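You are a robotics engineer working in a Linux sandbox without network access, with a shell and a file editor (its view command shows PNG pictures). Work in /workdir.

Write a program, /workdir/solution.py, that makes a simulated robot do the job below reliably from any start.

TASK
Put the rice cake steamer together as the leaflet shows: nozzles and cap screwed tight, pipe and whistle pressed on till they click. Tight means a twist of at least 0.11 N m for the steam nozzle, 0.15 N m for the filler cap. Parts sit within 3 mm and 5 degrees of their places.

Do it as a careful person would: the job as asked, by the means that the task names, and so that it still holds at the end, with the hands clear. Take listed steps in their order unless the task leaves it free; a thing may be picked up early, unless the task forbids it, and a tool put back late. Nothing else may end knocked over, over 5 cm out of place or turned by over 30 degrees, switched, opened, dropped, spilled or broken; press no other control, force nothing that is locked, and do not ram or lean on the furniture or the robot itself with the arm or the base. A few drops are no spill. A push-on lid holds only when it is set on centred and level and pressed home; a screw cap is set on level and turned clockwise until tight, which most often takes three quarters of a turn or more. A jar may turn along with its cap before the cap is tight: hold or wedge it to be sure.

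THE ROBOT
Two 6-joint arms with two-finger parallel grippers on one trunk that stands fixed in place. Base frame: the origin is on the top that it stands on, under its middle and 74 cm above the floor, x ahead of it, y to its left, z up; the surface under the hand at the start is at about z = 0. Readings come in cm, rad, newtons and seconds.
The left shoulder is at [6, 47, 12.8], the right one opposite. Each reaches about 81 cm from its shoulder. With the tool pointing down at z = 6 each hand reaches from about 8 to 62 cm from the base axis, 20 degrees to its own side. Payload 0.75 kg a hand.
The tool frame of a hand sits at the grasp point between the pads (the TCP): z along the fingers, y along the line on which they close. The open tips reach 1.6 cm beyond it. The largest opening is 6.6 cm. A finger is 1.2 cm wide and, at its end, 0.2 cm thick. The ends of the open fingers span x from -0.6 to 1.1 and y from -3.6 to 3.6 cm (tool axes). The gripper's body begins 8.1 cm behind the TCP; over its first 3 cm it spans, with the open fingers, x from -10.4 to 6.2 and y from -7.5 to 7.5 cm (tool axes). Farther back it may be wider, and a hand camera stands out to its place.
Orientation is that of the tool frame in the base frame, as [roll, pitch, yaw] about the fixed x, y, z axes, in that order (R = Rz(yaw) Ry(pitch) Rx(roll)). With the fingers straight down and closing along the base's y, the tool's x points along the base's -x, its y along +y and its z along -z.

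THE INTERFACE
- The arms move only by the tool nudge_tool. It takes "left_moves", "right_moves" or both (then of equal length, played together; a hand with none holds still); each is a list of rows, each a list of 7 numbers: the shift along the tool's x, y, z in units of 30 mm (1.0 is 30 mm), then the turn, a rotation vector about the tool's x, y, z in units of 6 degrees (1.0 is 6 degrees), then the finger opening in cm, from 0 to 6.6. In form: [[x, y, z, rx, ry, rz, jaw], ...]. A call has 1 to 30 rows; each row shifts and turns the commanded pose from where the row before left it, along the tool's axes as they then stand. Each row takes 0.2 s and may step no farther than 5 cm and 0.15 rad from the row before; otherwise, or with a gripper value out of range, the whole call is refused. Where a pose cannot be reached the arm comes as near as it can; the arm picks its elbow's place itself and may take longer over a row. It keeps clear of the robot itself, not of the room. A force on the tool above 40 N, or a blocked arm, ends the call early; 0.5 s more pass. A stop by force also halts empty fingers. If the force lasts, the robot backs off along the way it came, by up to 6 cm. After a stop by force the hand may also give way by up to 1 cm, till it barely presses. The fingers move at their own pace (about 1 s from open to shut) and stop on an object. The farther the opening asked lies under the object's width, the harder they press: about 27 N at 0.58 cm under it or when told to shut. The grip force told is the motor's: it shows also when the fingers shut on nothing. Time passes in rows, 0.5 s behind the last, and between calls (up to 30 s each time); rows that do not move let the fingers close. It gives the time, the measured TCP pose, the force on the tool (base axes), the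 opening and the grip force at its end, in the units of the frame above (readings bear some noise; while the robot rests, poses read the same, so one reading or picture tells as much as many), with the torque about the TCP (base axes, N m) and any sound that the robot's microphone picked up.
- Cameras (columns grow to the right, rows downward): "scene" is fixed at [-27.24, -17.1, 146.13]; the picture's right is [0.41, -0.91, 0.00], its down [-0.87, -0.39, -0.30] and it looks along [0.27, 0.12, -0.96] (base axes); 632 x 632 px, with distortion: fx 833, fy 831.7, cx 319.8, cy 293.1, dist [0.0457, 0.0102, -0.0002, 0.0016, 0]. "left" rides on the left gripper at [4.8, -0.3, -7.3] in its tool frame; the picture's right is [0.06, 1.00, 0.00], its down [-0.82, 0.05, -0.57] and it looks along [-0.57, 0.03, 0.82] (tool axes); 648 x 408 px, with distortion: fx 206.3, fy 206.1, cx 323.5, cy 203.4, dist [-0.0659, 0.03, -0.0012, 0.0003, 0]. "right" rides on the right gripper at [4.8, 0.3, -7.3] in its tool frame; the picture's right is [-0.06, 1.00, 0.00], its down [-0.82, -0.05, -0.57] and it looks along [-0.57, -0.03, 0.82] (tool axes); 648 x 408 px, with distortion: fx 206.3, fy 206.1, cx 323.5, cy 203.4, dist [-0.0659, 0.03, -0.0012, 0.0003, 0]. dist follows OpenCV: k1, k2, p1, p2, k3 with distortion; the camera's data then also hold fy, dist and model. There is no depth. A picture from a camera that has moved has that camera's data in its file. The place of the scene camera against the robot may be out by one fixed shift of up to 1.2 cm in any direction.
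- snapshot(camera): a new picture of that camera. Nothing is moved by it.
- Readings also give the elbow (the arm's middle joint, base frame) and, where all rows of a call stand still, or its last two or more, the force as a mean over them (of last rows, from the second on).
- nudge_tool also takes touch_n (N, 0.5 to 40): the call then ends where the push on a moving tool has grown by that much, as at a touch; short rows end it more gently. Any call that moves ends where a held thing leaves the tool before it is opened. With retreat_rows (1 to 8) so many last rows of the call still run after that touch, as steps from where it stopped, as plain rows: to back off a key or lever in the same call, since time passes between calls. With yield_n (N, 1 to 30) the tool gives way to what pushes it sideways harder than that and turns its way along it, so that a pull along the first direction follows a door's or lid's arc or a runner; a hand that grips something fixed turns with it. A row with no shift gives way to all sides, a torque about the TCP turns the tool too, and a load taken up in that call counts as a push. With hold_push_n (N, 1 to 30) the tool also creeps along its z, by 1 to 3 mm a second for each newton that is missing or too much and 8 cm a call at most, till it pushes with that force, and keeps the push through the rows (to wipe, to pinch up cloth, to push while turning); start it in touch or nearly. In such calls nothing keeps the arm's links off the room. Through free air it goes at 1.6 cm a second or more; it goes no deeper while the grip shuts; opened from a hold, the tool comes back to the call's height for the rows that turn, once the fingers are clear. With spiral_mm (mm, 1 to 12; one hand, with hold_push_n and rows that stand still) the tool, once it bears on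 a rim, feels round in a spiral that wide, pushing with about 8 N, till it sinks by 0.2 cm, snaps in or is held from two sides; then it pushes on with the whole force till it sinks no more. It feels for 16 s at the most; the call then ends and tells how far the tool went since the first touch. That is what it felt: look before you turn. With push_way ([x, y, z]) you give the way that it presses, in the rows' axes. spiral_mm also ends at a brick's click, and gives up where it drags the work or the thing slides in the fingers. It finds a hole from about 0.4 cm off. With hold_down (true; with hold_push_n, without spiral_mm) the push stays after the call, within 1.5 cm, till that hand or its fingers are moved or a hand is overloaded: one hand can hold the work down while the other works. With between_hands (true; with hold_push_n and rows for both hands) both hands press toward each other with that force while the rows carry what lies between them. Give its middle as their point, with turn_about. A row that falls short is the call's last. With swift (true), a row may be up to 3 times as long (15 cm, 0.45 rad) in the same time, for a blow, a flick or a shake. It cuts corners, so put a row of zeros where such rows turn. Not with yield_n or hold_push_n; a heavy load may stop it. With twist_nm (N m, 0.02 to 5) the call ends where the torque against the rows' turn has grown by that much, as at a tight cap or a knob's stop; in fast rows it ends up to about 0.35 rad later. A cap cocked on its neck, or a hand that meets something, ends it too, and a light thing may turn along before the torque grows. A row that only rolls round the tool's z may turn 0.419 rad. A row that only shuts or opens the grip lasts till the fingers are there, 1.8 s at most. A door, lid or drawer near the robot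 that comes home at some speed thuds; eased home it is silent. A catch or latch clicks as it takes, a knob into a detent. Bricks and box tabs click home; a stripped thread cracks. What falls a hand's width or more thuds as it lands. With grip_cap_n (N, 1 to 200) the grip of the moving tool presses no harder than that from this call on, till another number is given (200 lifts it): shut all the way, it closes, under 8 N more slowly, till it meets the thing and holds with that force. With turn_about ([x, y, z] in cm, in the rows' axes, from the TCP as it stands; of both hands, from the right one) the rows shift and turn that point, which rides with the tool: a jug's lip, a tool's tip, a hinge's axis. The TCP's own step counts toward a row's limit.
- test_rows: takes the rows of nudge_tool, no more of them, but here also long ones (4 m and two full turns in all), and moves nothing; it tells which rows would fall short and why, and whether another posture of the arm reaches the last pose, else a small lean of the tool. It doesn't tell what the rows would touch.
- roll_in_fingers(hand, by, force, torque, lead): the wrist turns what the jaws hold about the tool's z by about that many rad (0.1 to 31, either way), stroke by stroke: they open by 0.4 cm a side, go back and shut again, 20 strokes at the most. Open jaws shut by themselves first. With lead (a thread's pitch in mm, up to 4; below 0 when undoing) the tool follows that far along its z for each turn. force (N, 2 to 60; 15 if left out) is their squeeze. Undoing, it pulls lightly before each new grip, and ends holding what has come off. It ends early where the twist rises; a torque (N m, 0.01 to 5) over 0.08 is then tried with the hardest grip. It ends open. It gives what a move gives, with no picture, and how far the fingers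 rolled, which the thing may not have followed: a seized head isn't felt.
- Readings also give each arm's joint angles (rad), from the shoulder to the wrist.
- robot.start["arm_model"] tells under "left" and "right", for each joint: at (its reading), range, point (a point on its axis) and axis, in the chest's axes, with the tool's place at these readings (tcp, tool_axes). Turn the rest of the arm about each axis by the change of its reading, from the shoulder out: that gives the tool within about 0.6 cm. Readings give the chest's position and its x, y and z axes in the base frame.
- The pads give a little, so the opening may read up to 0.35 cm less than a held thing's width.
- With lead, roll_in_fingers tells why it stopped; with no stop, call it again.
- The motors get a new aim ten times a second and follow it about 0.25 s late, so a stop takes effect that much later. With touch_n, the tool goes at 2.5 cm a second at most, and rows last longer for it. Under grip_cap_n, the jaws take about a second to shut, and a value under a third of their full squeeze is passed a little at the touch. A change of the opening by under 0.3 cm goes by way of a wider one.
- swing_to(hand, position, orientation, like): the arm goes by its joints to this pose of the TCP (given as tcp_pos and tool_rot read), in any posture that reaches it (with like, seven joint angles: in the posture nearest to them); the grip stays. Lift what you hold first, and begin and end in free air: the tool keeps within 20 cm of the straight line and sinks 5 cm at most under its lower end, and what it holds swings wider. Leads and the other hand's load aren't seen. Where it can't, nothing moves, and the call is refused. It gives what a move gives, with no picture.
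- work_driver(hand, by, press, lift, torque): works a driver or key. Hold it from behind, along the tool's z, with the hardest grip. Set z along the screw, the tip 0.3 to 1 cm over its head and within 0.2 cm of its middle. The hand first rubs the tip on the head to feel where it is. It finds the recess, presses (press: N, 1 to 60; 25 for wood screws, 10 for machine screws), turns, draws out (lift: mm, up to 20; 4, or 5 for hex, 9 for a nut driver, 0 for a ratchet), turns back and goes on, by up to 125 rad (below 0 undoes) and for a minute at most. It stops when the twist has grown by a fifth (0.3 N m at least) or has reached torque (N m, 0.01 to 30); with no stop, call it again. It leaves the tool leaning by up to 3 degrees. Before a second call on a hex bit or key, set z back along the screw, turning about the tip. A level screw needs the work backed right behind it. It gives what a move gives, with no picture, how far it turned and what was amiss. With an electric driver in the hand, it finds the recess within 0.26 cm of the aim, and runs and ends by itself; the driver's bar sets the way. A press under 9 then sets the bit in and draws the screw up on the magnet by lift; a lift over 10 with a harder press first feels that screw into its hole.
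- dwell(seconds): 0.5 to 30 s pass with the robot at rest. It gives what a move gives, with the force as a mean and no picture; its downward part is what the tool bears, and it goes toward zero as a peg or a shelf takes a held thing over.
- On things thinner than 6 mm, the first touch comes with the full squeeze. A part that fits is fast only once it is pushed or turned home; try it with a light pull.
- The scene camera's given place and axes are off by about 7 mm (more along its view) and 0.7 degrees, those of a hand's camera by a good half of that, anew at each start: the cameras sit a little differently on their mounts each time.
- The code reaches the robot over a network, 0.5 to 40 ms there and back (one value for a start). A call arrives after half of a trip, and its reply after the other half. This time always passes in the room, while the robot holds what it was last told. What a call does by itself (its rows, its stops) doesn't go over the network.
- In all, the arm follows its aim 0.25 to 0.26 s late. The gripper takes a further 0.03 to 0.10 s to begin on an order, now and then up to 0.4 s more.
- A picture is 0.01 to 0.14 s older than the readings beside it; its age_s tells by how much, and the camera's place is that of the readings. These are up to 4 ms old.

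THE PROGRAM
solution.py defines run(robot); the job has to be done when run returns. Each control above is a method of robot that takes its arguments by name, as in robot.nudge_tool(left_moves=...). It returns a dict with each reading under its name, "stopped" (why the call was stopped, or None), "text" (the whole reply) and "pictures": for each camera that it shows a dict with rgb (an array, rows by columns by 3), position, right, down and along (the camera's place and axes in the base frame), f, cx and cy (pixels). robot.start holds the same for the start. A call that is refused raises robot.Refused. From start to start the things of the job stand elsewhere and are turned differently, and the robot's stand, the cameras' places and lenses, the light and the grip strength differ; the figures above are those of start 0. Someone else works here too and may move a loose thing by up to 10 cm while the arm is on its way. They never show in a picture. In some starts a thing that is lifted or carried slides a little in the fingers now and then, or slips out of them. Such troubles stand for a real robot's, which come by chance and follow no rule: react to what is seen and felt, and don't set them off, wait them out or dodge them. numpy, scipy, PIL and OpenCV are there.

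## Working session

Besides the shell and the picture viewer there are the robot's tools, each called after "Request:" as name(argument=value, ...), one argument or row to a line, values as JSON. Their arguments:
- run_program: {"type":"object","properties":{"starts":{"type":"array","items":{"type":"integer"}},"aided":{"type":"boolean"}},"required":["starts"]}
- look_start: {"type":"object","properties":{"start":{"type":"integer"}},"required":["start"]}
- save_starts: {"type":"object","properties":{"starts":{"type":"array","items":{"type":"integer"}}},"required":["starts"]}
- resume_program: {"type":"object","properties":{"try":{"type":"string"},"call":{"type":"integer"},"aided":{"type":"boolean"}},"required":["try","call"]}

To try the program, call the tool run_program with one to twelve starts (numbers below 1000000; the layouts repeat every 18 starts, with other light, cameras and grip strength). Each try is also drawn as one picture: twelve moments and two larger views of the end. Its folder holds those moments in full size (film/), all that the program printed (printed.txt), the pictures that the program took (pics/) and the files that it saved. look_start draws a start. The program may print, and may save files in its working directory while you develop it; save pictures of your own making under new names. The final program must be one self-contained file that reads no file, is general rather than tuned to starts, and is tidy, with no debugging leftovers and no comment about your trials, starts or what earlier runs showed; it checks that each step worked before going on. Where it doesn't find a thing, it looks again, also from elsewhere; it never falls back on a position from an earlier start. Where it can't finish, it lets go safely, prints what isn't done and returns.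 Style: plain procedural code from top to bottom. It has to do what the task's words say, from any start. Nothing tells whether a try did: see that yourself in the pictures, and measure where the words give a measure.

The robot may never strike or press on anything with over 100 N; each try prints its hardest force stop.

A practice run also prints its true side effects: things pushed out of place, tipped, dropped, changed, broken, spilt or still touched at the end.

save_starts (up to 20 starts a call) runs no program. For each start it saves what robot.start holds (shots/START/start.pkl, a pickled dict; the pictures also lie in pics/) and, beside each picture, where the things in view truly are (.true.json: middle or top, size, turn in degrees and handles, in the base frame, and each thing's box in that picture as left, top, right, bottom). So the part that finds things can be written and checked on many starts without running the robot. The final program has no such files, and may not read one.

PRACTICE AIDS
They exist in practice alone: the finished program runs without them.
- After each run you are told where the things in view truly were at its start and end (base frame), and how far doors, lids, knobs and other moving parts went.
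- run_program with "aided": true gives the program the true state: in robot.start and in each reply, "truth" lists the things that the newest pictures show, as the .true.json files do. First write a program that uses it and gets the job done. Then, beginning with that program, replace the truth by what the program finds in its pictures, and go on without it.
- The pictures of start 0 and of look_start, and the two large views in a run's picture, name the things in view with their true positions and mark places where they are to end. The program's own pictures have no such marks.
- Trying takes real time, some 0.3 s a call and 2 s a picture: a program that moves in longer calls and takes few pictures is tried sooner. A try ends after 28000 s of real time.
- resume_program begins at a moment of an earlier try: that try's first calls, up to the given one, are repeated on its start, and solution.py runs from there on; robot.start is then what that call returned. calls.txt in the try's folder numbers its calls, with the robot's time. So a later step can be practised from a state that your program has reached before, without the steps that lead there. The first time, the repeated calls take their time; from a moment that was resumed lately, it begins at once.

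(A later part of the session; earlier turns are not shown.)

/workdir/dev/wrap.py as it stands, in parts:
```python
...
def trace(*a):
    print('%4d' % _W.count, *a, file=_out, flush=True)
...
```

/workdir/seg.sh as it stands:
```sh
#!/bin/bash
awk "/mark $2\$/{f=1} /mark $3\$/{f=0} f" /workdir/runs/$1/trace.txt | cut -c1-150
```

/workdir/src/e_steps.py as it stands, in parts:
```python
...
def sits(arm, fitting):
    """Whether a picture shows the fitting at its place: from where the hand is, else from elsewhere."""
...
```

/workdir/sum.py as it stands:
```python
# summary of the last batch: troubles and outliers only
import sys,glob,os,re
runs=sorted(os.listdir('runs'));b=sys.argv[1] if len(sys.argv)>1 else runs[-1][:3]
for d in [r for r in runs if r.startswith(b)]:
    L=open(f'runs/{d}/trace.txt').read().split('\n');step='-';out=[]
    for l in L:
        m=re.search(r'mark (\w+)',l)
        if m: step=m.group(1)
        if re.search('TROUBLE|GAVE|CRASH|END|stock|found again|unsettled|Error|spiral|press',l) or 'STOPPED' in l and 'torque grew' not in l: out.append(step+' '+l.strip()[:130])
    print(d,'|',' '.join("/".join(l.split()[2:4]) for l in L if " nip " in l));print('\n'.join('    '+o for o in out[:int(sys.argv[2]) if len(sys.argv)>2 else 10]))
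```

Request:
run_program(
  starts=[6,9,11,12,18,19,20,21,22,23,25,31],
  aided=true,
)

```text
start 6: the program ran to its end; ended at 756 s after 538 calls; force stops 0; side effects: none; picture: runs/032_start6/film.png
truly, at the start (base frame, cm): boiler middle [16.2, -1.8, 5.1], turned -84.0 degrees; bamboo mould middle [27.7, 29.8, 4.3], turned 81.0 degrees; mould lid middle [26.4, 21.9, 2.4], turned 81.0 degrees; bamboo mould middle [20.4, 31.0, 4.3], turned 81.0 degrees; mould lid middle [19.1, 23.1, 2.4], turned 81.0 degrees; bamboo mould middle [13.1, 32.2, 4.3], turned 81.0 degrees; mould lid middle [11.8, 24.3, 2.4], turned 81.0 degrees; bamboo mould middle [5.8, 33.4, 4.3], turned 81.0 degrees; mould lid middle [4.5, 25.5, 2.4], turned 81.0 degrees; sealing ring middle [3.7, -33.5, 1.9], turned 90.0 degrees; steam nozzle middle [25.9, -25.5, 2.1], turned 90.0 degrees; steam nozzle middle [18.5, -25.5, 2.1], turned 90.0 degrees; steam nozzle middle [11.1, -25.5, 2.1], turned 90.0 degrees; steam nozzle middle [3.7, -25.5, 2.1], turned 90.0 degrees; filler cap middle [11.1, -33.5, 1.8], turned 90.0 degrees; whistle pipe middle [25.9, -33.5, 4.1], turned 90.0 degrees
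truly, at the end (base frame, cm): boiler middle [16.4, -2.3, 5.1], turned -86.0 degrees; bamboo mould middle [27.7, 29.8, 4.3], turned 81.0 degrees; mould lid middle [26.4, 21.9, 2.4], turned 81.0 degrees; bamboo mould middle [20.4, 31.0, 4.3], turned 81.0 degrees; mould lid middle [19.1, 23.1, 2.4], turned 81.0 degrees; bamboo mould middle [13.1, 32.2, 4.3], turned 81.0 degrees; mould lid middle [11.8, 24.3, 2.4], turned 81.0 degrees; bamboo mould middle [5.8, 33.4, 4.3], turned 81.0 degrees; mould lid middle [4.5, 25.5, 2.4], turned 81.0 degrees; sealing ring middle [19.8, 4.6, 8.7], turned -84.0 degrees; steam nozzle middle [25.9, -25.5, 2.1], turned 90.0 degrees; steam nozzle middle [18.5, -25.5, 2.1], turned 90.0 degrees; steam nozzle middle [11.1, -25.5, 2.1], turned 90.0 degrees; steam nozzle middle [3.7, -25.5, 2.1], turned 90.0 degrees; filler cap middle [11.1, -33.5, 1.8], turned 90.0 degrees; whistle pipe middle [25.9, -33.5, 4.1], turned 90.0 degrees
Trouble: the ring does not show at its place
Trouble: no ring was found within reach
Trouble: no ring was found within reach
Trouble: no ring was found within reach
Trouble: no ring was found within reach
Trouble: no ring was found within reach
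Trouble: no ring was found within reach
Trouble: no ring was found within reach
Stopped: the ring could not be put on. Not done: ring, cap, nozzle, nozzle, nozzle, nozzle, pipe, whistle, mould, mould, mould, mould, lid, lid, lid, lid.

start 9: the program ran to its end; ended at 1522 s after 860 calls; force stops 0; side effects: none; picture: runs/032_start9/film.png
truly, at the start (base frame, cm): boiler middle [17.3, 3.0, 5.1], turned -93.0 degrees; bamboo mould middle [26.1, 35.7, 4.3], turned 89.0 degrees; mould lid middle [26.0, 27.7, 2.4], turned 89.0 degrees; bamboo mould middle [18.7, 35.8, 4.3], turned 89.0 degrees; mould lid middle [18.6, 27.8, 2.4], turned 89.0 degrees; bamboo mould middle [11.6, 35.5, 4.3], turned 82.0 degrees; mould lid middle [11.2, 27.9, 2.4], turned 89.0 degrees; bamboo mould middle [4.0, 32.1, 4.3], turned 107.0 degrees; mould lid middle [3.8, 28.0, 2.4], turned 89.0 degrees; sealing ring middle [4.5, -30.1, 1.9], turned 91.0 degrees; steam nozzle middle [26.6, -21.7, 2.1], turned 91.0 degrees; steam nozzle middle [19.2, -21.8, 2.1], turned 91.0 degrees; steam nozzle middle [11.8, -22.0, 2.1], turned 91.0 degrees; steam nozzle middle [4.4, -22.1, 2.1], turned 91.0 degrees; filler cap middle [11.9, -30.0, 1.8], turned 91.0 degrees; whistle pipe middle [26.7, -29.7, 4.1], turned 91.0 degrees
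truly, at the end (base frame, cm): boiler middle [17.3, 3.7, 5.1], turned -93.0 degrees; bamboo mould middle [13.3, -6.0, 13.1], turned 26.0 degrees; mould lid middle [13.2, -6.0, 17.4], turned 53.0 degrees; bamboo mould middle [13.8, 0.5, 13.1], turned 96.0 degrees; mould lid middle [13.8, 0.5, 17.4], turned 114.0 degrees; bamboo mould middle [14.0, 7.1, 13.1], turned 119.0 degrees; mould lid middle [14.0, 7.1, 17.4], turned 131.0 degrees; bamboo mould middle [14.4, 13.7, 13.1], turned 173.0 degrees; mould lid middle [14.4, 13.7, 17.4], turned 155.0 degrees; sealing ring middle [21.7, 10.0, 8.7], turned -151.0 degrees; steam nozzle middle [14.5, 13.7, 9.7], turned 93.0 degrees; steam nozzle middle [14.1, 7.1, 9.7], turned 109.0 degrees; steam nozzle middle [13.7, 0.6, 9.7], turned 54.0 degrees; steam nozzle middle [13.4, -6.0, 9.7], turned 79.0 degrees; filler cap middle [21.7, 10.0, 9.9], turned 179.0 degrees; whistle pipe middle [20.9, -3.2, 11.7], turned 109.0 degrees
Trouble: the whistle is not where it was
Trouble: the mould did not go home

start 11: the program ran to its end; ended at 1383 s after 828 calls; force stops 0; side effects: none; picture: runs/032_start11/film.png
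truly, at the start (base frame, cm): boiler middle [16.3, -1.3, 5.1], turned -94.0 degrees; bamboo mould middle [28.2, 30.6, 4.3], turned 82.0 degrees; mould lid middle [27.0, 22.6, 2.4], turned 82.0 degrees; bamboo mould middle [20.8, 31.6, 4.3], turned 82.0 degrees; mould lid middle [19.7, 23.7, 2.4], turned 82.0 degrees; bamboo mould middle [13.5, 32.6, 4.3], turned 82.0 degrees; mould lid middle [12.4, 24.7, 2.4], turned 82.0 degrees; bamboo mould middle [6.2, 33.7, 4.3], turned 82.0 degrees; mould lid middle [5.1, 25.8, 2.4], turned 82.0 degrees; sealing ring middle [6.3, -34.1, 1.9], turned 91.0 degrees; steam nozzle middle [28.3, -25.7, 2.1], turned 91.0 degrees; steam nozzle middle [20.9, -25.8, 2.1], turned 91.0 degrees; steam nozzle middle [13.5, -26.0, 2.1], turned 91.0 degrees; steam nozzle middle [6.1, -26.1, 2.1], turned 91.0 degrees; filler cap middle [13.7, -34.0, 1.8], turned 91.0 degrees; whistle pipe middle [28.4, -33.7, 4.1], turned 91.0 degrees
truly, at the end (base frame, cm): boiler middle [16.2, -1.2, 5.1], turned -94.0 degrees; bamboo mould middle [12.0, -10.9, 13.1], turned 22.0 degrees; mould lid middle [12.0, -10.9, 17.4], turned 46.0 degrees; bamboo mould middle [12.5, -4.3, 13.1], turned 46.0 degrees; mould lid middle [12.4, -4.4, 17.4], turned 59.0 degrees; bamboo mould middle [13.1, 2.3, 13.1], turned 112.0 degrees; mould lid middle [13.1, 2.2, 17.4], turned 124.0 degrees; bamboo mould middle [13.5, 8.9, 13.1], turned 136.0 degrees; mould lid middle [13.5, 8.8, 17.4], turned 142.0 degrees; sealing ring middle [20.6, 5.1, 8.7], turned 175.0 degrees; steam nozzle middle [13.5, 8.9, 9.7], turned 133.0 degrees; steam nozzle middle [13.1, 2.3, 9.7], turned 107.0 degrees; steam nozzle middle [12.6, -4.3, 9.7], turned 108.0 degrees; steam nozzle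 middle [12.1, -10.8, 9.7], turned 38.0 degrees; filler cap middle [20.7, 5.1, 9.9], turned -63.0 degrees; whistle pipe middle [19.7, -8.1, 11.7], turned 1.0 degrees

start 12: the program ran to its end; ended at 1430 s after 816 calls; force stops 0; side effects: none; picture: runs/032_start12/film.png
truly, at the start (base frame, cm): boiler middle [17.5, -3.3, 5.1], turned -91.0 degrees; bamboo mould middle [24.3, 31.2, 4.3], turned 86.0 degrees; mould lid middle [23.7, 23.2, 2.4], turned 86.0 degrees; bamboo mould middle [16.9, 31.7, 4.3], turned 86.0 degrees; mould lid middle [16.4, 23.7, 2.4], turned 86.0 degrees; bamboo mould middle [9.5, 32.2, 4.3], turned 86.0 degrees; mould lid middle [9.0, 24.2, 2.4], turned 86.0 degrees; bamboo mould middle [2.1, 32.6, 4.3], turned 86.0 degrees; mould lid middle [1.6, 24.7, 2.4], turned 86.0 degrees; sealing ring middle [4.1, -34.1, 1.9], turned 92.0 degrees; steam nozzle middle [26.0, -25.5, 2.1], turned 92.0 degrees; steam nozzle middle [18.6, -25.7, 2.1], turned 92.0 degrees; steam nozzle middle [11.2, -25.9, 2.1], turned 92.0 degrees; steam nozzle middle [3.8, -26.1, 2.1], turned 92.0 degrees; filler cap middle [11.5, -33.9, 1.8], turned 92.0 degrees; whistle pipe middle [26.2, -33.5, 4.1], turned 92.0 degrees
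truly, at the end (base frame, cm): boiler middle [17.4, -3.0, 5.1], turned -91.0 degrees; bamboo mould middle [13.8, -12.8, 13.1], turned 86.0 degrees; mould lid middle [13.8, -12.8, 17.4], turned 56.0 degrees; bamboo mould middle [13.8, -6.2, 13.1], turned -15.0 degrees; mould lid middle [13.8, -6.1, 17.4], turned 69.0 degrees; bamboo mould middle [14.1, 0.3, 13.1], turned 128.0 degrees; mould lid middle [14.0, 0.3, 17.4], turned 128.0 degrees; bamboo mould middle [14.2, 7.0, 13.1], turned 159.0 degrees; mould lid middle [14.1, 7.0, 17.4], turned 152.0 degrees; sealing ring middle [21.5, 3.6, 8.7], turned 156.0 degrees; steam nozzle middle [14.1, 0.4, 9.7], turned -54.0 degrees; steam nozzle middle [13.9, -6.2, 9.7], turned 50.0 degrees; steam nozzle middle [13.8, -12.8, 9.7], turned 58.0 degrees; filler cap middle [21.5, 3.5, 9.9], turned -121.0 degrees; whistle pipe middle [21.3, -9.7, 11.7], turned 13.0 degrees; whistle middle [21.3, -9.7, 15.3], turned 109.0 degrees
Trouble: the nozzle is not where it was
Trouble: the mould did not go home

start 18: the program ran to its end; ended at 1357 s after 756 calls; force stops 0; side effects: none; picture: runs/032_start18/film.png
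truly, at the start (base frame, cm): boiler middle [18.2, -1.2, 5.1], turned -88.0 degrees; bamboo mould middle [25.2, 30.8, 4.3], turned 83.0 degrees; mould lid middle [24.2, 22.9, 2.4], turned 83.0 degrees; bamboo mould middle [17.9, 31.7, 4.3], turned 83.0 degrees; mould lid middle [16.9, 23.8, 2.4], turned 83.0 degrees; bamboo mould middle [10.5, 32.6, 4.3], turned 83.0 degrees; mould lid middle [9.5, 24.7, 2.4], turned 83.0 degrees; bamboo mould middle [3.2, 33.5, 4.3], turned 83.0 degrees; mould lid middle [2.2, 25.6, 2.4], turned 83.0 degrees; sealing ring middle [4.8, -33.0, 1.9], turned 86.0 degrees; steam nozzle middle [27.5, -26.6, 2.1], turned 86.0 degrees; steam nozzle middle [20.2, -26.1, 2.1], turned 86.0 degrees; steam nozzle middle [12.8, -25.6, 2.1], turned 86.0 degrees; steam nozzle middle [5.4, -25.0, 2.1], turned 86.0 degrees; filler cap middle [12.2, -33.5, 1.8], turned 86.0 degrees; whistle pipe middle [27.0, -34.6, 4.1], turned 86.0 degrees
truly, at the end (base frame, cm): boiler middle [18.1, -1.1, 5.1], turned -88.0 degrees; bamboo mould middle [15.1, -11.1, 13.1], turned -3.0 degrees; mould lid middle [15.1, -11.1, 17.4], turned 53.0 degrees; bamboo mould middle [14.8, -4.5, 13.1], turned -19.0 degrees; mould lid middle [14.7, -4.5, 17.4], turned 71.0 degrees; bamboo mould middle [14.6, 2.1, 13.1], turned 126.0 degrees; mould lid middle [14.6, 2.2, 17.4], turned 137.0 degrees; bamboo mould middle [14.4, 8.8, 13.1], turned 156.0 degrees; mould lid middle [14.4, 8.8, 17.4], turned 162.0 degrees; sealing ring middle [21.8, 5.6, 8.7], turned -83.0 degrees; steam nozzle middle [14.4, 8.7, 9.7], turned 107.0 degrees; steam nozzle middle [14.6, 2.1, 9.7], turned 68.0 degrees; steam nozzle middle [14.9, -4.5, 9.7], turned 56.0 degrees; steam nozzle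 middle [15.1, -11.1, 9.7], turned 37.0 degrees; filler cap middle [21.9, 5.7, 9.9], turned -138.0 degrees; whistle pipe middle [22.4, -7.5, 11.7], turned -173.0 degrees
Trouble: the nozzle is not where it was
Trouble: the mould did not go home

start 19: the program ran to its end; ended at 1418 s after 812 calls; force stops 0; side effects: none; picture: runs/032_start19/film.png
truly, at the start (base frame, cm): boiler middle [18.5, 2.5, 5.1], turned -94.0 degrees; bamboo mould middle [26.9, 36.5, 4.3], turned 93.0 degrees; mould lid middle [27.3, 28.5, 2.4], turned 93.0 degrees; bamboo mould middle [19.5, 36.1, 4.3], turned 93.0 degrees; mould lid middle [19.9, 28.1, 2.4], turned 93.0 degrees; bamboo mould middle [12.1, 35.6, 4.3], turned 93.0 degrees; mould lid middle [12.6, 27.7, 2.4], turned 93.0 degrees; bamboo mould middle [5.6, 33.2, 4.3], turned 76.0 degrees; mould lid middle [5.2, 27.2, 2.4], turned 93.0 degrees; sealing ring middle [6.0, -29.6, 1.9], turned 94.0 degrees; steam nozzle middle [27.6, -20.1, 2.1], turned 94.0 degrees; steam nozzle middle [20.2, -20.6, 2.1], turned 94.0 degrees; steam nozzle middle [12.8, -21.1, 2.1], turned 94.0 degrees; steam nozzle middle [5.4, -21.6, 2.1], turned 94.0 degrees; filler cap middle [13.4, -29.1, 1.8], turned 94.0 degrees; whistle pipe middle [28.1, -28.1, 4.1], turned 94.0 degrees
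truly, at the end (base frame, cm): boiler middle [18.5, 2.2, 5.1], turned -94.0 degrees; bamboo mould middle [14.6, -7.4, 13.1], turned 41.0 degrees; mould lid middle [14.7, -7.4, 17.4], turned 51.0 degrees; bamboo mould middle [15.0, -0.8, 13.1], turned 94.0 degrees; mould lid middle [15.1, -0.8, 17.4], turned 63.0 degrees; bamboo mould middle [15.3, 5.8, 13.1], turned 124.0 degrees; mould lid middle [15.2, 5.7, 17.4], turned 130.0 degrees; bamboo mould middle [15.8, 12.3, 13.1], turned 135.0 degrees; mould lid middle [15.8, 12.2, 17.4], turned 154.0 degrees; sealing ring middle [23.0, 8.5, 8.7], turned -148.0 degrees; steam nozzle middle [15.8, 12.3, 9.7], turned 113.0 degrees; steam nozzle middle [15.4, 5.8, 9.7], turned 113.0 degrees; steam nozzle middle [14.9, -0.8, 9.7], turned 94.0 degrees; steam nozzle middle [14.5, -7.4, 9.7], turned 83.0 degrees; filler cap middle [23.0, 8.6, 9.9], turned 175.0 degrees; whistle pipe middle [22.1, -4.6, 11.7], turned 85.0 degrees
Trouble: the mould did not go home

start 20: the program ran to its end; ended at 1381 s after 798 calls; force stops 0; side effects: none; picture: runs/032_start20/film.png
truly, at the start (base frame, cm): boiler middle [17.7, 2.1, 5.1], turned -90.0 degrees; bamboo mould middle [27.7, 33.4, 4.3], turned 85.0 degrees; mould lid middle [26.9, 25.4, 2.4], turned 85.0 degrees; bamboo mould middle [20.3, 34.1, 4.3], turned 85.0 degrees; mould lid middle [19.5, 26.1, 2.4], turned 85.0 degrees; bamboo mould middle [12.9, 34.8, 4.3], turned 85.0 degrees; mould lid middle [12.2, 26.8, 2.4], turned 85.0 degrees; bamboo mould middle [6.8, 33.2, 4.3], turned 78.0 degrees; mould lid middle [4.8, 27.5, 2.4], turned 85.0 degrees; sealing ring middle [3.7, -28.5, 1.9], turned 90.0 degrees; steam nozzle middle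 [25.9, -20.5, 2.1], turned 90.0 degrees; steam nozzle middle [18.5, -20.5, 2.1], turned 90.0 degrees; steam nozzle middle [11.1, -20.5, 2.1], turned 90.0 degrees; steam nozzle middle [3.7, -20.5, 2.1], turned 90.0 degrees; filler cap middle [11.1, -28.5, 1.8], turned 90.0 degrees; whistle pipe middle [25.9, -28.5, 4.1], turned 90.0 degrees
truly, at the end (base frame, cm): boiler middle [17.7, 2.1, 5.1], turned -90.0 degrees; bamboo mould middle [14.2, -7.8, 13.1], turned 36.0 degrees; mould lid middle [14.2, -7.9, 17.4], turned 49.0 degrees; bamboo mould middle [14.3, -1.2, 13.1], turned 91.0 degrees; mould lid middle [14.2, -1.3, 17.4], turned 61.0 degrees; bamboo mould middle [14.2, 5.5, 13.1], turned 97.0 degrees; mould lid middle [14.2, 5.3, 17.4], turned 126.0 degrees; bamboo mould middle [14.2, 12.1, 13.1], turned 131.0 degrees; mould lid middle [14.2, 12.0, 17.4], turned 151.0 degrees; sealing ring middle [21.7, 8.7, 8.7], turned -71.0 degrees; steam nozzle middle [14.3, 12.0, 9.7], turned 114.0 degrees; steam nozzle middle [14.3, 5.4, 9.7], turned 108.0 degrees; steam nozzle middle [14.3, -1.2, 9.7], turned 35.0 degrees; steam nozzle middle [14.3, -7.8, 9.7], turned 69.0 degrees; filler cap middle [21.7, 8.7, 9.9], turned -4.0 degrees; whistle pipe middle [21.7, -4.5, 11.7], turned 120.0 degrees

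start 21: the program ran to its end; ended at 1440 s after 808 calls; force stops 0; side effects: none; picture: runs/032_start21/film.png
truly, at the start (base frame, cm): boiler middle [16.7, 2.5, 5.1], turned -84.0 degrees; bamboo mould middle [26.2, 34.8, 4.3], turned 89.0 degrees; mould lid middle [26.1, 26.8, 2.4], turned 89.0 degrees; bamboo mould middle [18.8, 34.9, 4.3], turned 89.0 degrees; mould lid middle [18.7, 26.9, 2.4], turned 89.0 degrees; bamboo mould middle [11.4, 35.0, 4.3], turned 89.0 degrees; mould lid middle [11.3, 27.0, 2.4], turned 89.0 degrees; bamboo mould middle [4.8, 33.0, 4.3], turned 73.0 degrees; mould lid middle [3.9, 27.2, 2.4], turned 89.0 degrees; sealing ring middle [3.7, -28.5, 1.9], turned 90.0 degrees; steam nozzle middle [25.9, -20.5, 2.1], turned 90.0 degrees; steam nozzle middle [18.5, -20.5, 2.1], turned 90.0 degrees; steam nozzle middle [11.1, -20.5, 2.1], turned 90.0 degrees; steam nozzle middle [3.7, -20.5, 2.1], turned 90.0 degrees; filler cap middle [11.1, -28.5, 1.8], turned 90.0 degrees; whistle pipe middle [25.9, -28.5, 4.1], turned 90.0 degrees
truly, at the end (base frame, cm): boiler middle [16.7, 2.6, 5.1], turned -84.0 degrees; bamboo mould middle [14.3, -7.6, 13.1], turned 41.0 degrees; mould lid middle [14.2, -7.6, 17.4], turned 53.0 degrees; bamboo mould middle [13.6, -1.1, 13.1], turned 102.0 degrees; mould lid middle [13.5, -1.2, 17.4], turned 65.0 degrees; bamboo mould middle [13.0, 5.4, 13.1], turned 131.0 degrees; mould lid middle [12.9, 5.5, 17.4], turned 136.0 degrees; bamboo mould middle [12.3, 12.1, 13.1], turned 134.0 degrees; mould lid middle [12.3, 12.1, 17.4], turned 161.0 degrees; sealing ring middle [19.9, 9.6, 8.7], turned -66.0 degrees; steam nozzle middle [12.9, 5.5, 9.7], turned 108.0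 degrees; steam nozzle middle [13.6, -1.0, 9.7], turned 39.0 degrees; steam nozzle middle [14.3, -7.6, 9.7], turned 42.0 degrees; filler cap middle [20.0, 9.6, 9.9], turned -12.0 degrees; whistle pipe middle [21.3, -3.6, 11.7], turned 94.0 degrees; whistle middle [21.3, -3.6, 15.3], turned 101.0 degrees

start 22: the program ran to its end; ended at 1431 s after 852 calls; force stops 0; side effects: none; picture: runs/032_start22/film.png
truly, at the start (base frame, cm): boiler middle [15.0, 3.3, 5.1], turned -85.0 degrees; bamboo mould middle [28.7, 35.9, 4.3], turned 91.0 degrees; mould lid middle [28.8, 27.9, 2.4], turned 91.0 degrees; bamboo mould middle [21.3, 35.9, 4.3], turned 91.0 degrees; mould lid middle [21.4, 27.9, 2.4], turned 91.0 degrees; bamboo mould middle [13.9, 35.8, 4.3], turned 91.0 degrees; mould lid middle [14.0, 27.8, 2.4], turned 91.0 degrees; bamboo mould middle [8.3, 33.6, 4.3], turned 87.0 degrees; mould lid middle [6.6, 27.7, 2.4], turned 91.0 degrees; sealing ring middle [6.6, -30.6, 1.9], turned 98.0 degrees; steam nozzle middle [27.5, -19.6, 2.1], turned 98.0 degrees; steam nozzle middle [20.2, -20.6, 2.1], turned 98.0 degrees; steam nozzle middle [12.8, -21.7, 2.1], turned 98.0 degrees; steam nozzle middle [5.5, -22.7, 2.1], turned 98.0 degrees; filler cap middle [14.0, -29.6, 1.8], turned 98.0 degrees; whistle pipe middle [28.6, -27.5, 4.1], turned 98.0 degrees
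truly, at the end (base frame, cm): boiler middle [14.6, 3.6, 5.1], turned -85.0 degrees; bamboo mould middle [12.0, -6.5, 13.1], turned 60.0 degrees; mould lid middle [11.9, -6.5, 17.4], turned 49.0 degrees; bamboo mould middle [11.6, 0.1, 13.1], turned 90.0 degrees; mould lid middle [11.6, 0.0, 17.4], turned 114.0 degrees; bamboo mould middle [10.9, 6.5, 13.1], turned 97.0 degrees; mould lid middle [10.8, 6.5, 17.4], turned 126.0 degrees; bamboo mould middle [10.4, 13.1, 13.1], turned 133.0 degrees; mould lid middle [10.4, 13.0, 17.4], turned 145.0 degrees; sealing ring middle [18.1, 10.5, 8.7], turned -56.0 degrees; steam nozzle middle [10.4, 13.2, 9.7], turned 101.0 degrees; steam nozzle middle [11.0, 6.6, 9.7], turned 122.0 degrees; steam nozzle middle [11.5, 0.0, 9.7], turned 67.0 degrees; steam nozzle middle [12.1, -6.5, 9.7], turned 60.0 degrees; filler cap middle [18.0, 10.5, 9.9], turned 5.0 degrees; whistle pipe middle [19.2, -2.6, 11.7], turned 20.0 degrees

start 23: the program ran to its end; ended at 1457 s after 922 calls; force stops 0; side effects: none; picture: runs/032_start23/film.png
truly, at the start (base frame, cm): boiler middle [16.5, 2.5, 5.1], turned -82.0 degrees; bamboo mould middle [28.8, 34.4, 4.3], turned 92.0 degrees; mould lid middle [29.0, 26.4, 2.4], turned 92.0 degrees; bamboo mould middle [21.4, 34.2, 4.3], turned 92.0 degrees; mould lid middle [21.6, 26.2, 2.4], turned 92.0 degrees; bamboo mould middle [14.0, 33.9, 4.3], turned 92.0 degrees; mould lid middle [14.2, 25.9, 2.4], turned 92.0 degrees; bamboo mould middle [6.6, 33.7, 4.3], turned 92.0 degrees; mould lid middle [6.8, 25.7, 2.4], turned 92.0 degrees; sealing ring middle [3.7, -28.5, 1.9], turned 90.0 degrees; steam nozzle middle [25.9, -20.5, 2.1], turned 90.0 degrees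; steam nozzle middle [18.5, -20.5, 2.1], turned 90.0 degrees; steam nozzle middle [11.1, -20.5, 2.1], turned 90.0 degrees; steam nozzle middle [3.7, -20.5, 2.1], turned 90.0 degrees; filler cap middle [11.1, -28.5, 1.8], turned 90.0 degrees; whistle pipe middle [25.9, -28.5, 4.1], turned 90.0 degrees
truly, at the end (base frame, cm): boiler middle [16.3, 3.0, 5.1], turned -83.0 degrees; bamboo mould middle [14.0, -7.3, 13.1], turned 56.0 degrees; mould lid middle [14.0, -7.3, 17.4], turned 50.0 degrees; bamboo mould middle [13.3, -0.6, 13.1], turned -4.0 degrees; mould lid middle [13.3, -0.7, 17.4], turned 62.0 degrees; bamboo mould middle [12.4, 5.9, 13.1], turned 122.0 degrees; mould lid middle [12.4, 5.8, 17.4], turned 133.0 degrees; bamboo mould middle [11.6, 12.4, 13.1], turned 8.0 degrees; mould lid middle [11.6, 12.3, 17.4], turned 158.0 degrees; sealing ring middle [19.4, 10.0, 8.7], turned -153.0 degrees; steam nozzle middle [11.7, 12.4, 9.7], turned 113.0 degrees; steam nozzle middle [12.5, 5.8, 9.7], turned 107.0 degrees; steam nozzle middle [13.3, -0.7, 9.7], turned 60.0 degrees; steam nozzle middle [14.1, -7.3, 9.7], turned 42.0 degrees; filler cap middle [19.4, 10.0, 9.9], turned 15.0 degrees; whistle pipe middle [21.0, -3.1, 11.7], turned 17.0 degrees
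Trouble: the mould did not go home
Trouble: the mould did not go home

start 25: the program ran to its end; ended at 1397 s after 887 calls; force stops 0; side effects: none; picture: runs/032_start25/film.png
truly, at the start (base frame, cm): boiler middle [14.7, 3.6, 5.1], turned -87.0 degrees; bamboo mould middle [28.2, 34.3, 4.3], turned 89.0 degrees; mould lid middle [28.1, 26.3, 2.4], turned 89.0 degrees; bamboo mould middle [20.8, 34.4, 4.3], turned 89.0 degrees; mould lid middle [20.7, 26.4, 2.4], turned 89.0 degrees; bamboo mould middle [13.4, 34.6, 4.3], turned 89.0 degrees; mould lid middle [13.3, 26.6, 2.4], turned 89.0 degrees; bamboo mould middle [6.5, 34.0, 4.3], turned 81.0 degrees; mould lid middle [5.9, 26.7, 2.4], turned 89.0 degrees; sealing ring middle [6.2, -28.5, 1.9], turned 93.0 degrees; steam nozzle middle [27.9, -19.2, 2.1], turned 93.0 degrees; steam nozzle middle [20.5, -19.6, 2.1], turned 93.0 degrees; steam nozzle middle [13.2, -20.1, 2.1], turned 93.0 degrees; steam nozzle middle [5.8, -20.5, 2.1], turned 93.0 degrees; filler cap middle [13.6, -28.0, 1.8], turned 93.0 degrees; whistle pipe middle [28.4, -27.2, 4.1], turned 93.0 degrees
truly, at the end (base frame, cm): boiler middle [14.8, 3.9, 5.1], turned -87.0 degrees; bamboo mould middle [11.8, -6.1, 13.1], turned 41.0 degrees; mould lid middle [11.8, -6.1, 17.4], turned 47.0 degrees; bamboo mould middle [11.5, 0.5, 13.1], turned 96.0 degrees; bamboo mould middle [11.1, 7.1, 13.1], turned 119.0 degrees; mould lid middle [11.1, 7.0, 17.4], turned 131.0 degrees; bamboo mould middle [10.8, 13.7, 13.1], turned -14.0 degrees; mould lid middle [10.8, 13.6, 17.4], turned 155.0 degrees; sealing ring middle [18.4, 10.7, 8.7], turned -57.0 degrees; steam nozzle middle [10.9, 13.6, 9.7],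 turned 122.0 degrees; steam nozzle middle [11.2, 7.1, 9.7], turned 118.0 degrees; steam nozzle middle [11.5, 0.5, 9.7], turned 43.0 degrees; steam nozzle middle [11.9, -6.1, 9.7], turned 52.0 degrees; filler cap middle [18.4, 10.7, 9.9], turned 21.0 degrees; whistle pipe middle [19.1, -2.5, 11.7], turned 11.0 degrees; whistle middle [19.1, -2.5, 15.3], turned 117.0 degrees

start 31: the program ran to its end; ended at 1430 s after 824 calls; force stops 0; side effects: none; picture: runs/032_start31/film.png
truly, at the start (base frame, cm): boiler middle [16.2, 3.9, 5.1], turned -95.0 degrees; bamboo mould middle [27.3, 35.9, 4.3], turned 92.0 degrees; mould lid middle [27.6, 27.9, 2.4], turned 92.0 degrees; bamboo mould middle [19.9, 35.6, 4.3], turned 92.0 degrees; mould lid middle [20.2, 27.6, 2.4], turned 92.0 degrees; bamboo mould middle [12.5, 35.3, 4.3], turned 92.0 degrees; mould lid middle [12.8, 27.4, 2.4], turned 92.0 degrees; bamboo mould middle [5.7, 33.8, 4.3], turned 78.0 degrees; mould lid middle [5.4, 27.1, 2.4], turned 92.0 degrees; sealing ring middle [5.1, -28.5, 1.9], turned 86.0 degrees; steam nozzle middle [27.8, -22.0, 2.1], turned 86.0 degrees; steam nozzle middle [20.4, -21.5, 2.1], turned 86.0 degrees; steam nozzle middle [13.0, -21.0, 2.1], turned 86.0 degrees; steam nozzle middle [5.6, -20.5, 2.1], turned 86.0 degrees; filler cap middle [12.5, -29.0, 1.8], turned 86.0 degrees; whistle pipe middle [27.2, -30.0, 4.1], turned 86.0 degrees
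truly, at the end (base frame, cm): boiler middle [16.2, 4.0, 5.1], turned -94.0 degrees; bamboo mould middle [12.1, -5.6, 13.1], turned 38.0 degrees; mould lid middle [12.1, -5.6, 17.4], turned 50.0 degrees; bamboo mould middle [12.4, 0.9, 13.1], turned 87.0 degrees; mould lid middle [12.5, 0.9, 17.4], turned 110.0 degrees; bamboo mould middle [13.1, 7.6, 13.1], turned 116.0 degrees; mould lid middle [13.0, 7.5, 17.4], turned 116.0 degrees; bamboo mould middle [13.5, 14.1, 13.1], turned 98.0 degrees; mould lid middle [13.5, 14.1, 17.4], turned 145.0 degrees; sealing ring middle [20.7, 10.2, 8.7], turned -58.0 degrees; steam nozzle middle [13.5, 14.1, 9.7], turned 116.0 degrees; steam nozzle middle [13.0, 7.5, 9.7], turned 96.0 degrees; steam nozzle middle [12.5, 0.9, 9.7], turned 93.0 degrees; steam nozzle middle [12.0, -5.6, 9.7], turned 59.0 degrees; filler cap middle [20.7, 10.2, 9.9], turned 156.0 degrees; whistle pipe middle [19.6, -2.9, 11.7], turned 67.0 degrees
Trouble: the mould is not where it was
```

```bash
cd /workdir
python3 sum.py 032 9 | cut -c1-150 | grep -v "stock: missing {'mould'"
```

```text
032_start11 | 5/0.36 9/0.35 7/0.32 6/0.29 5/0.3
    s15 828 END real 2077 cpu 56
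032_start12 | 6/0.34 4/0.3 8/0.31 2/0.3 5/0.46
    s3 291 TROUBLE the nozzle is not where it was
    s3 308 stock: missing {'nozzle': 1} found [('nozzle', array([ 28.4, -27.2,   0.8]), np.float64(1.03))]
    s8 635   spiral [ 0.13 -0.35 -0.44]
    s8 637 TROUBLE the mould did not go home
    s10 697   spiral [-0.27  0.19 -0.44]
    s15 816 END real 2183 cpu 61
032_start18 | 1/0.36 7/0.36 2/0.32 8/0.29 4/0.42
    s5 419 TROUBLE the nozzle is not where it was
    s5 436 stock: missing {'nozzle': 1} found [('nozzle', array([  7.1, -27.3,   0.8]), np.float64(1.49))]
    s8 577   spiral [ 0.11 -0.26 -0.78]
    s8 579 TROUBLE the mould did not go home
    s15 756 END real 2038 cpu 56
032_start19 | 3/0.39 5/0.4 4/0.38 2/0.44 8/0.39
    s1 113   spiral [-0.05  0.07 -0.08]
    s6 566   spiral [-0.05 -0.   -0.04] snap
    s7 589   spiral [-0.01  0.07  0.01] snap
    s8 614   spiral [ 0.02 -0.42 -0.53]
    s8 616 TROUBLE the mould did not go home
    s15 812 END real 2116 cpu 57
032_start20 | 5/0.33 5/0.42 6/0.41 5/0.37 3/0.37
    s1 122   spiral [ 0.02 -0.01 -0.14]
    s2 222   spiral [ 0.01  0.1  -0.13]
    s7 588   spiral [ 0.03 -0.02  0.07]
    s15 798 END real 2097 cpu 58
032_start21 | 3/0.39 8/0.31 5/0.3 6/0.5 3/0.56
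    s0 95   spiral [ 0.04 -0.05  0.15]
    s2 223   spiral [-0.04 -0.2   0.02]
    s6 581   spiral [ 0.08 -0.21 -0.25] snap
    s7 601   spiral [ 0.07 -0.03 -0.03] snap
    s15 808 END real 2279 cpu 56
032_start22 | 4/0.33 11/0.31 7/0.4 5/0.32 8/0.32
    s0 91   spiral [ 0.03 -0.01  0.16]
    s2 211   spiral [-0.09 -0.13 -0.38]
    s7 595   spiral [0.11 0.33 0.49]
    s7 611   press [0.08 0.14 0.15] [-2.7, -9.2, 1.5] snap
    s15 852 END real 2276 cpu 61
032_start23 | 1/0.39 3/0.32 7/0.33 6/0.3 4/0.34
    - 65 stock: missing {'nozzle': 1} found [('nozzle', array([  5.8, -20.2,   0.8]), np.float64(0.87))]
    s8 615   spiral [-0.02 -0.62 -0.6 ]
    s8 617 TROUBLE the mould did not go home
    s9 654   spiral [ 0.06 -0.02 -0.66]
    s9 656 TROUBLE the mould did not go home
    s15 922 END real 2334 cpu 64
032_start25 | 8/0.39 2/0.47 8/0.35 13/0.33 8/0.3
    s1 114   spiral [-0.07  0.09 -0.07]
    s2 220   spiral [-0.16 -0.26 -0.09]
    s7 590   spiral [-0.07  0.02  0.02] snap
    s15 887 END real 2110 cpu 60
032_start31 | 4/0.36 6/0.3 5/0.38 3/0.5 5/0.33
    s5 480 boiler found again [-0.01  0.  ]
    s11 685 TROUBLE the mould is not where it was
    s15 824 END real 2167 cpu 61
032_start6 | 
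    s0 74   spiral [ 0.44 -0.45  0.42]
    s0 88 TROUBLE the ring does not show at its place
    s0 105 stock: missing {'ring': 1} found []
    s0 126 stock: missing {'ring': 1} found []
    s0 151 stock: missing {'ring': 1} found []
    s0 151 TROUBLE no ring was found within reach
    s0 169 stock: missing {'ring': 1} found []
    s0 190 stock: missing {'ring': 1} found []
    s0 215 stock: missing {'ring': 1} found []
032_start9 | 3/0.33 8/0.33 4/0.33 7/0.41 10/0.4
    s2 212   spiral [-0.03 -0.02 -0.  ]
    s3 309   spiral [-0.01 -0.05  0.  ]
    s7 590 TROUBLE the whistle is not where it was
    s7 607 stock: missing {'whistle': 1} found [('whistle', array([ 12.1, -27.6,   0.8]), np.float64(1.14))]
    s8 652   spiral [ 0.31 -0.46 -0.72]
    s8 654 TROUBLE the mould did not go home
    s9 693   spiral [ 0.44 -0.25 -0.12]
    s13 807   spiral [ 0.31 -0.38 -0.35]
```

```bash
cd /workdir; ./seg.sh 032_start6 s0 s1 | head -22; for s in 12 18 19 23 9; do echo; ./seg.sh 032_start$s s8 s9 | grep -v seen | head -12 | cut -c1-110; done
```

```text
  50 == mark s0
  54   yaw -114 room 0.9
  54 pick ring [  4.6 -33.5   1.6] right yaw -114 lean 15
  57   seen (array([ 0.09, -0.02]), array([0.79, 1.  , 0.97]))
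  59   seen (array([0.02, 0.01]), array([0.67, 1.  , 0.91]))
  64   grip [ 0.01  0.   -0.12] [ 0.9 -0.6] q 0.79 w 3.69
  67   grip [ 0.04  0.   -0.03] [-0.1  0.1] q 0.71 w 3.62
  67   boiler ['-0.05+0.03j', '*-0.05-0.01j']
  71   grip [ 0.01  0.   -0.01] [-0.3  0. ] q 0.74 w 3.62
  72   dip [-0.04 -0.06  2.23] [-0.    0.04  1.62] entry 1.74 
  74   spiral [ 0.44 -0.45  0.42] 
  75   push 1 [ 0.4  -0.37  0.39] 
  76   grip [-0.01 -0.01  0.01] [0.5 0.1] q 0.58 w 3.63
  76   lowered [ 0.41 -0.36  0.38] to 0.55 tilt 0.00 
  79   sits (array([ 0.37, -0.5 ]), array([0.62, 1.  , 0.55]))
  82   sits (array([ 0.37, -0.55]), array([0.66, 1.  , 0.61]))
  85   sits (array([ 0.35, -0.51]), array([0.67, 1.  , 0.58]))
  88   sits (array([ 0.38, -0.51]), array([0.7 , 1.  , 0.61]))
  88 TROUBLE the ring does not show at its place
 105 stock: missing {'ring': 1} found []
 126 stock: missing {'ring': 1} found []
 151 stock: missing {'ring': 1} found []

 606 == mark s8
 607 pick mould [24.8 31.9  0.8] left yaw -84 lean 35
 619   grip [-0.13  0.13  0.12] [0.3 0. ] q 0.82 w 3.96
 622   grip [0.02 0.   0.  ] [-0.1  0. ] q 0.80 w 3.96
 622   boiler ['*-0.02-0.04j', '0.04-0.06j']
 629   grip [-0.05  0.02  0.03] [-0.4 -0.1] q 0.77 w 3.92
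 632   grip [-0.   -0.    0.01] [-0. -0.] q 0.78 w 3.92
 633   dip [-0.01  0.    1.77] [-0.   -0.03  1.18] entry 1.43 
 635   spiral [ 0.13 -0.35 -0.44] 
 636   push 1 [ 0.08 -0.03  0.02] 
 637   grip [-0.3   0.02 -0.42] [ 2.3 -0.3] q 0.71 w 3.92
 637   lowered [ 0.09 -0.03  0.53] to -0.15 tilt 0.05 

 553 == mark s8
 554 pick mould [24.5 31.8  0.8] left yaw 0 lean 25
 564   grip [-0.03 -0.04  0.14] [0.2 0. ] q 0.71 w 4.00
 567   grip [ 0.   -0.01  0.01] [-0.   0.1] q 0.79 w 4.00
 567   boiler ['*0.03+0.02j', '0.06+0.03j']
 574   grip [ 0.01 -0.   -0.  ] [-0.  0.] q 0.76 w 4.00
 575   dip [0.08 0.06 1.61] [0.08 0.15 1.15] entry 1.43 
 577   spiral [ 0.11 -0.26 -0.78] 
 578   push 1 [ 0.07 -0.04 -0.31] 
 579   grip [-0.28 -0.03 -0.89] [0.9 0.4] q 0.68 w 3.93
 579   lowered [0.02 0.07 0.61] to -0.15 tilt 0.02 
 579 TROUBLE the mould did not go home

 591 == mark s8
 592 pick mould [26.4 36.1  0.8] left yaw -30 lean 15
 603   grip [ 0.02  0.12 -0.09] [ 0.2 -0.2] q 0.76 w 4.00
 606   grip [ 0.01 -0.   -0.01] [-0.   0.1] q 0.82 w 4.00
 606   boiler ['*0.00+0.07j', '0.03+0.05j']
 611   grip [0. 0. 0.] [-0.  0.] q 0.79 w 4.00
 612   dip [-0.05  0.01  1.78] [-0.06 -0.    1.17] entry 1.43 
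 614   spiral [ 0.02 -0.42 -0.53] 
 615   push 1 [-0.11 -0.13 -0.2 ] 
 616   grip [-0.07  0.01 -0.7 ] [ 1.5 -0.1] q 0.69 w 4.01
 616   lowered [-0.12 -0.01  0.49] to -0.15 tilt 0.03 
 616 TROUBLE the mould did not go home

 593 == mark s8
 594 pick mould [29.7 35.2  0.8] left yaw -48 lean 15
 604   grip [-0.04  0.03  0.12] [-0.1  0.1] q 0.76 w 3.97
 607   grip [ 0.01  0.   -0.01] [-0.  0.] q 0.81 w 3.97
 607   boiler ['*0.01+0.02j', '0.08+0.03j']
 612   grip [ 0. -0.  0.] [-0.  0.] q 0.78 w 3.97
 613   dip [-0.02 -0.04  1.88] [-0.15 -0.06  1.21] entry 1.43 
 615   spiral [-0.02 -0.62 -0.6 ] 
 616   push 1 [ 0.07 -0.07 -0.22] 
 617   grip [-0.04  0.01 -0.68] [ 1.1 -0.2] q 0.67 w 3.91
 617   lowered [0.07 0.07 0.45] to -0.15 tilt 0.02 
 617 TROUBLE the mould did not go home

 629 == mark s8
 630 pick mould [26.1 35.6  0.8] left yaw -30 lean 15
 640   grip [-0.06  0.06  0.06] [-0.2  0.2] q 0.61 w 4.01
 643   grip [-0.01  0.   -0.01] [ 0.1 -0.1] q 0.68 w 4.01
 643   boiler ['*0.01+0.10j', '-0.02+0.06j']
 649   grip [0.   0.   0.02] [-0.1  0. ] q 0.65 w 4.01
 650   dip [0.09 0.1  1.72] [ 0.16 -0.06  1.15] entry 1.43 
 652   spiral [ 0.31 -0.46 -0.72] 
 653   push 1 [ 0.18  0.3  -0.22] 
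 654   grip [-0.61 -0.03 -0.62] [7.5 0.5] q 0.55 w 4.02
 654   lowered [ 0.22 -0.13  0.54] to -0.15 tilt 0.13 
 654 TROUBLE the mould did not go home
```

```bash
cd /workdir; cat > t52.py <<'E'
import re,glob,sys,numpy as np
np.set_printoptions(precision=2,suppress=True,linewidth=170)
K=['ring','cap']+['nozzle']*4+['pipe','whistle']+['mould']*4+['lid']*4
D={}
for f in sorted(glob.glob('runs/%s*/trace.txt'%sys.argv[1])):
    L=open(f).read().split('\n');s=0
    for i,l in enumerate(L):
        m=re.search(r'mark s(\d+)',l)
        if m: s=int(m.group(1))
        if '  dip ' in l:
            a,b=[np.array(x.split(),float) for x in re.findall(r'\[(.*?)\]',l)[:2]];e=float(l.split('entry')[1].split()[0])
            D.setdefault(K[s],[]).append((*a,*b,e,'spiral' in L[i+1],s))
for k,v in D.items():
    v=np.array(v);bl=v[:,7]>0
    print(k,len(v),'blocked',bl.sum(),'entry',v[0,6],'z in',np.percentile(v[~bl,5],[0,50,90,100]),'drift',np.percentile(np.hypot(*(v[:,3:5]-v[:,:2]).T),[50,90,100]))
    for r in v[bl]: print('    ',r[[8,0,1,2,3,4,5]])
E
python3 t52.py 032
```

```text
ring 12 blocked 3 entry 1.74 z in [0.9  1.07 1.23 1.29] drift [0.04 0.11 0.13]
     [ 0.    0.05  0.03  2.19 -0.03 -0.07  1.4 ]
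     [0.   0.   0.04 1.98 0.02 0.   1.65]
     [ 0.   -0.04 -0.06  2.23 -0.    0.04  1.62]
cap 11 blocked 3 entry 0.64 z in [-0.04  0.01  0.16  0.17] drift [0.04 0.1  0.14]
     [ 1.   -0.   -0.09  0.98  0.01 -0.15  0.66]
     [ 1.   -0.05  0.03  0.99 -0.02 -0.02  0.47]
     [ 1.   -0.04  0.06  1.08 -0.02  0.09  0.58]
nozzle 44 blocked 6 entry 0.5 z in [-0.06 -0.02  0.04  0.21] drift [0.07 0.14 0.15]
     [ 2.   -0.04 -0.13  0.9  -0.02 -0.01  0.46]
     [ 2.   -0.11 -0.08  0.8  -0.13 -0.03  0.5 ]
     [ 2.    0.01 -0.05  1.08  0.04 -0.01  0.46]
     [2.   0.08 0.02 0.85 0.08 0.03 0.54]
     [ 2.    0.07 -0.06  0.9   0.04  0.01  0.57]
     [3.   0.07 0.02 0.92 0.08 0.   0.55]
pipe 11 blocked 2 entry 1.3 z in [0.42 0.59 0.76 0.82] drift [0.06 0.1  0.11]
     [ 6.    0.05 -0.01  1.61  0.04 -0.08  1.34]
     [ 6.   -0.   -0.06  1.75  0.    0.04  1.29]
whistle 11 blocked 5 entry 1.1 z in [0.37 0.43 0.56 0.67] drift [0.05 0.09 0.12]
     [ 7.    0.01 -0.    1.58  0.04  0.02  0.99]
     [7.   0.02 0.08 1.36 0.01 0.14 1.  ]
     [7.   0.02 0.03 1.45 0.03 0.03 0.96]
     [ 7.   -0.01 -0.    1.53  0.04  0.02  1.07]
     [7.   0.07 0.04 1.56 0.05 0.02 1.04]
mould 50 blocked 8 entry 1.43 z in [0.48 0.74 0.94 1.05] drift [0.07 0.12 0.18]
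     [ 8.   -0.01  0.    1.77 -0.   -0.03  1.18]
     [10.   -0.07  0.08  1.8  -0.12  0.01  1.13]
     [8.   0.08 0.06 1.61 0.08 0.15 1.15]
     [ 8.   -0.05  0.01  1.78 -0.06 -0.    1.17]
     [ 8.   -0.02 -0.04  1.88 -0.15 -0.06  1.21]
     [ 9.   -0.08  0.01  1.89 -0.06  0.08  1.11]
     [ 8.    0.09  0.1   1.72  0.16 -0.06  1.15]
     [ 9.    0.04 -0.09  1.75  0.05 -0.08  1.18]
lid 44 blocked 1 entry 0.8 z in [0.01 0.15 0.34 0.42] drift [0.11 0.2  0.26]
     [13.    0.02  0.08  1.12  0.04 -0.07  0.58]
```

```bash
cd /workdir; cat > t53.py <<'E'
import re,glob,sys,numpy as np
for f in sorted(glob.glob('runs/%s*/trace.txt'%sys.argv[1])):
    L=open(f).read().split('\n');s=0;out=[]
    for i,l in enumerate(L):
        m=re.search(r'mark s(\d+)',l)
        if m: s=int(m.group(1))
        if '  grip ' in l:
            a,b=[np.array(x.split(),float) for x in re.findall(r'\[(.*?)\]',l)[:2]];q=float(l.split(' q ')[1].split()[0])
            if abs(a).max()>.24 or abs(b).max()>3.5 or q<.42: out.append('s%d'%s+re.sub(' +',' ',l))
        if 'travel' in l and float(l.split('room')[1].split()[0])<0.3: out.append('s%d'%s+re.sub(' +',' ',l))
    print(f[5:-10],'\n    '.join(['']+out))
E
python3 t53.py 032; ./seg.sh 032_start22 s7 s8
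```

```text
032_start11 
032_start12 
    s8 637 grip [-0.3 0.02 -0.42] [ 2.3 -0.3] q 0.71 w 3.92
    s10 699 grip [-0.38 -0.05 -0.59] [4.1 0.8] q 0.59 w 3.92
032_start18 
    s8 579 grip [-0.28 -0.03 -0.89] [0.9 0.4] q 0.68 w 3.93
032_start19 
    s8 616 grip [-0.07 0.01 -0.7 ] [ 1.5 -0.1] q 0.69 w 4.01
032_start20 
032_start21 
    s2 225 grip [ 0.05 0. -0.03] [-3.8 0.3] q 0.56 w 3.92
032_start22 
    s2 213 grip [-0.1 -0. -0.44] [0.3 0.3] q 0.65 w 3.93
    s7 599 grip [-0.02 -0.01 -0.01] [0.9 0.4] q 0.38 w 2.10
    s15 842 grip [ 0.05 0.04 -0.06] [0.7 0.1] q 0.39 w 1.64
    s15 845 grip [-0.03 -0.01 -0.03] [0. 0.1] q 0.35 w 1.64
032_start23 
    s8 617 grip [-0.04 0.01 -0.68] [ 1.1 -0.2] q 0.67 w 3.91
    s9 656 grip [ 0.01 -0.01 -0.73] [-0.4 0.3] q 0.65 w 3.88
032_start25 
032_start31 
032_start6 
032_start9 
    s8 654 grip [-0.61 -0.03 -0.62] [7.5 0.5] q 0.55 w 4.02
    s9 695 grip [ 0.09 -0.03 -0.28] [-0.4 0.4] q 0.64 w 3.91
    s13 809 grip [ 0.05 0.02 -0.4 ] [-0.4 -0.1] q 0.53 w 1.60
 573 == mark s7
 574 pick whistle [ 21.4 -29.    0.8] right yaw 48 lean 0
 576   seen (array([0.04, 0.01]), array([0.63, 1.  , 0.96]))
 578   seen (array([ 0.01, -0.03]), array([0.62, 1.  , 0.93]))
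 583   grip [0.03 0.02 0.03] [-0.1  0.4] q 0.62 w 2.09
 586   grip [ 0.01  0.   -0.  ] [-0.   0.1] q 0.60 w 2.09
 586   boiler ['0.05+0.02j', '0.04+0.03j', '*0.01+0.06j']
 592   grip [ 0.01 -0.   -0.  ] [-0.1  0.1] q 0.65 w 2.09
 593   dip [-0.01 -0.    1.53] [0.04 0.02 1.07] entry 1.10 
 595   spiral [0.11 0.33 0.49] 
 596   push 1 [0.1  0.32 0.49] 
 597   push 4 [0.08 0.27 0.43] 
 598   push 8 [0.05 0.18 0.29] 
 599   grip [-0.02 -0.01 -0.01] [0.9 0.4] q 0.38 w 2.10
 599   lowered [0.08 0.2  0.31] to -0.15 tilt 0.03 
 602   sits (array([0.03, 0.06]), array([0.6 , 1.  , 0.96]))
 605   boiler ['0.01-0.04j', '*0.05+0.06j']
 611   press [0.08 0.14 0.15] [-2.7, -9.2, 1.5] snap
```

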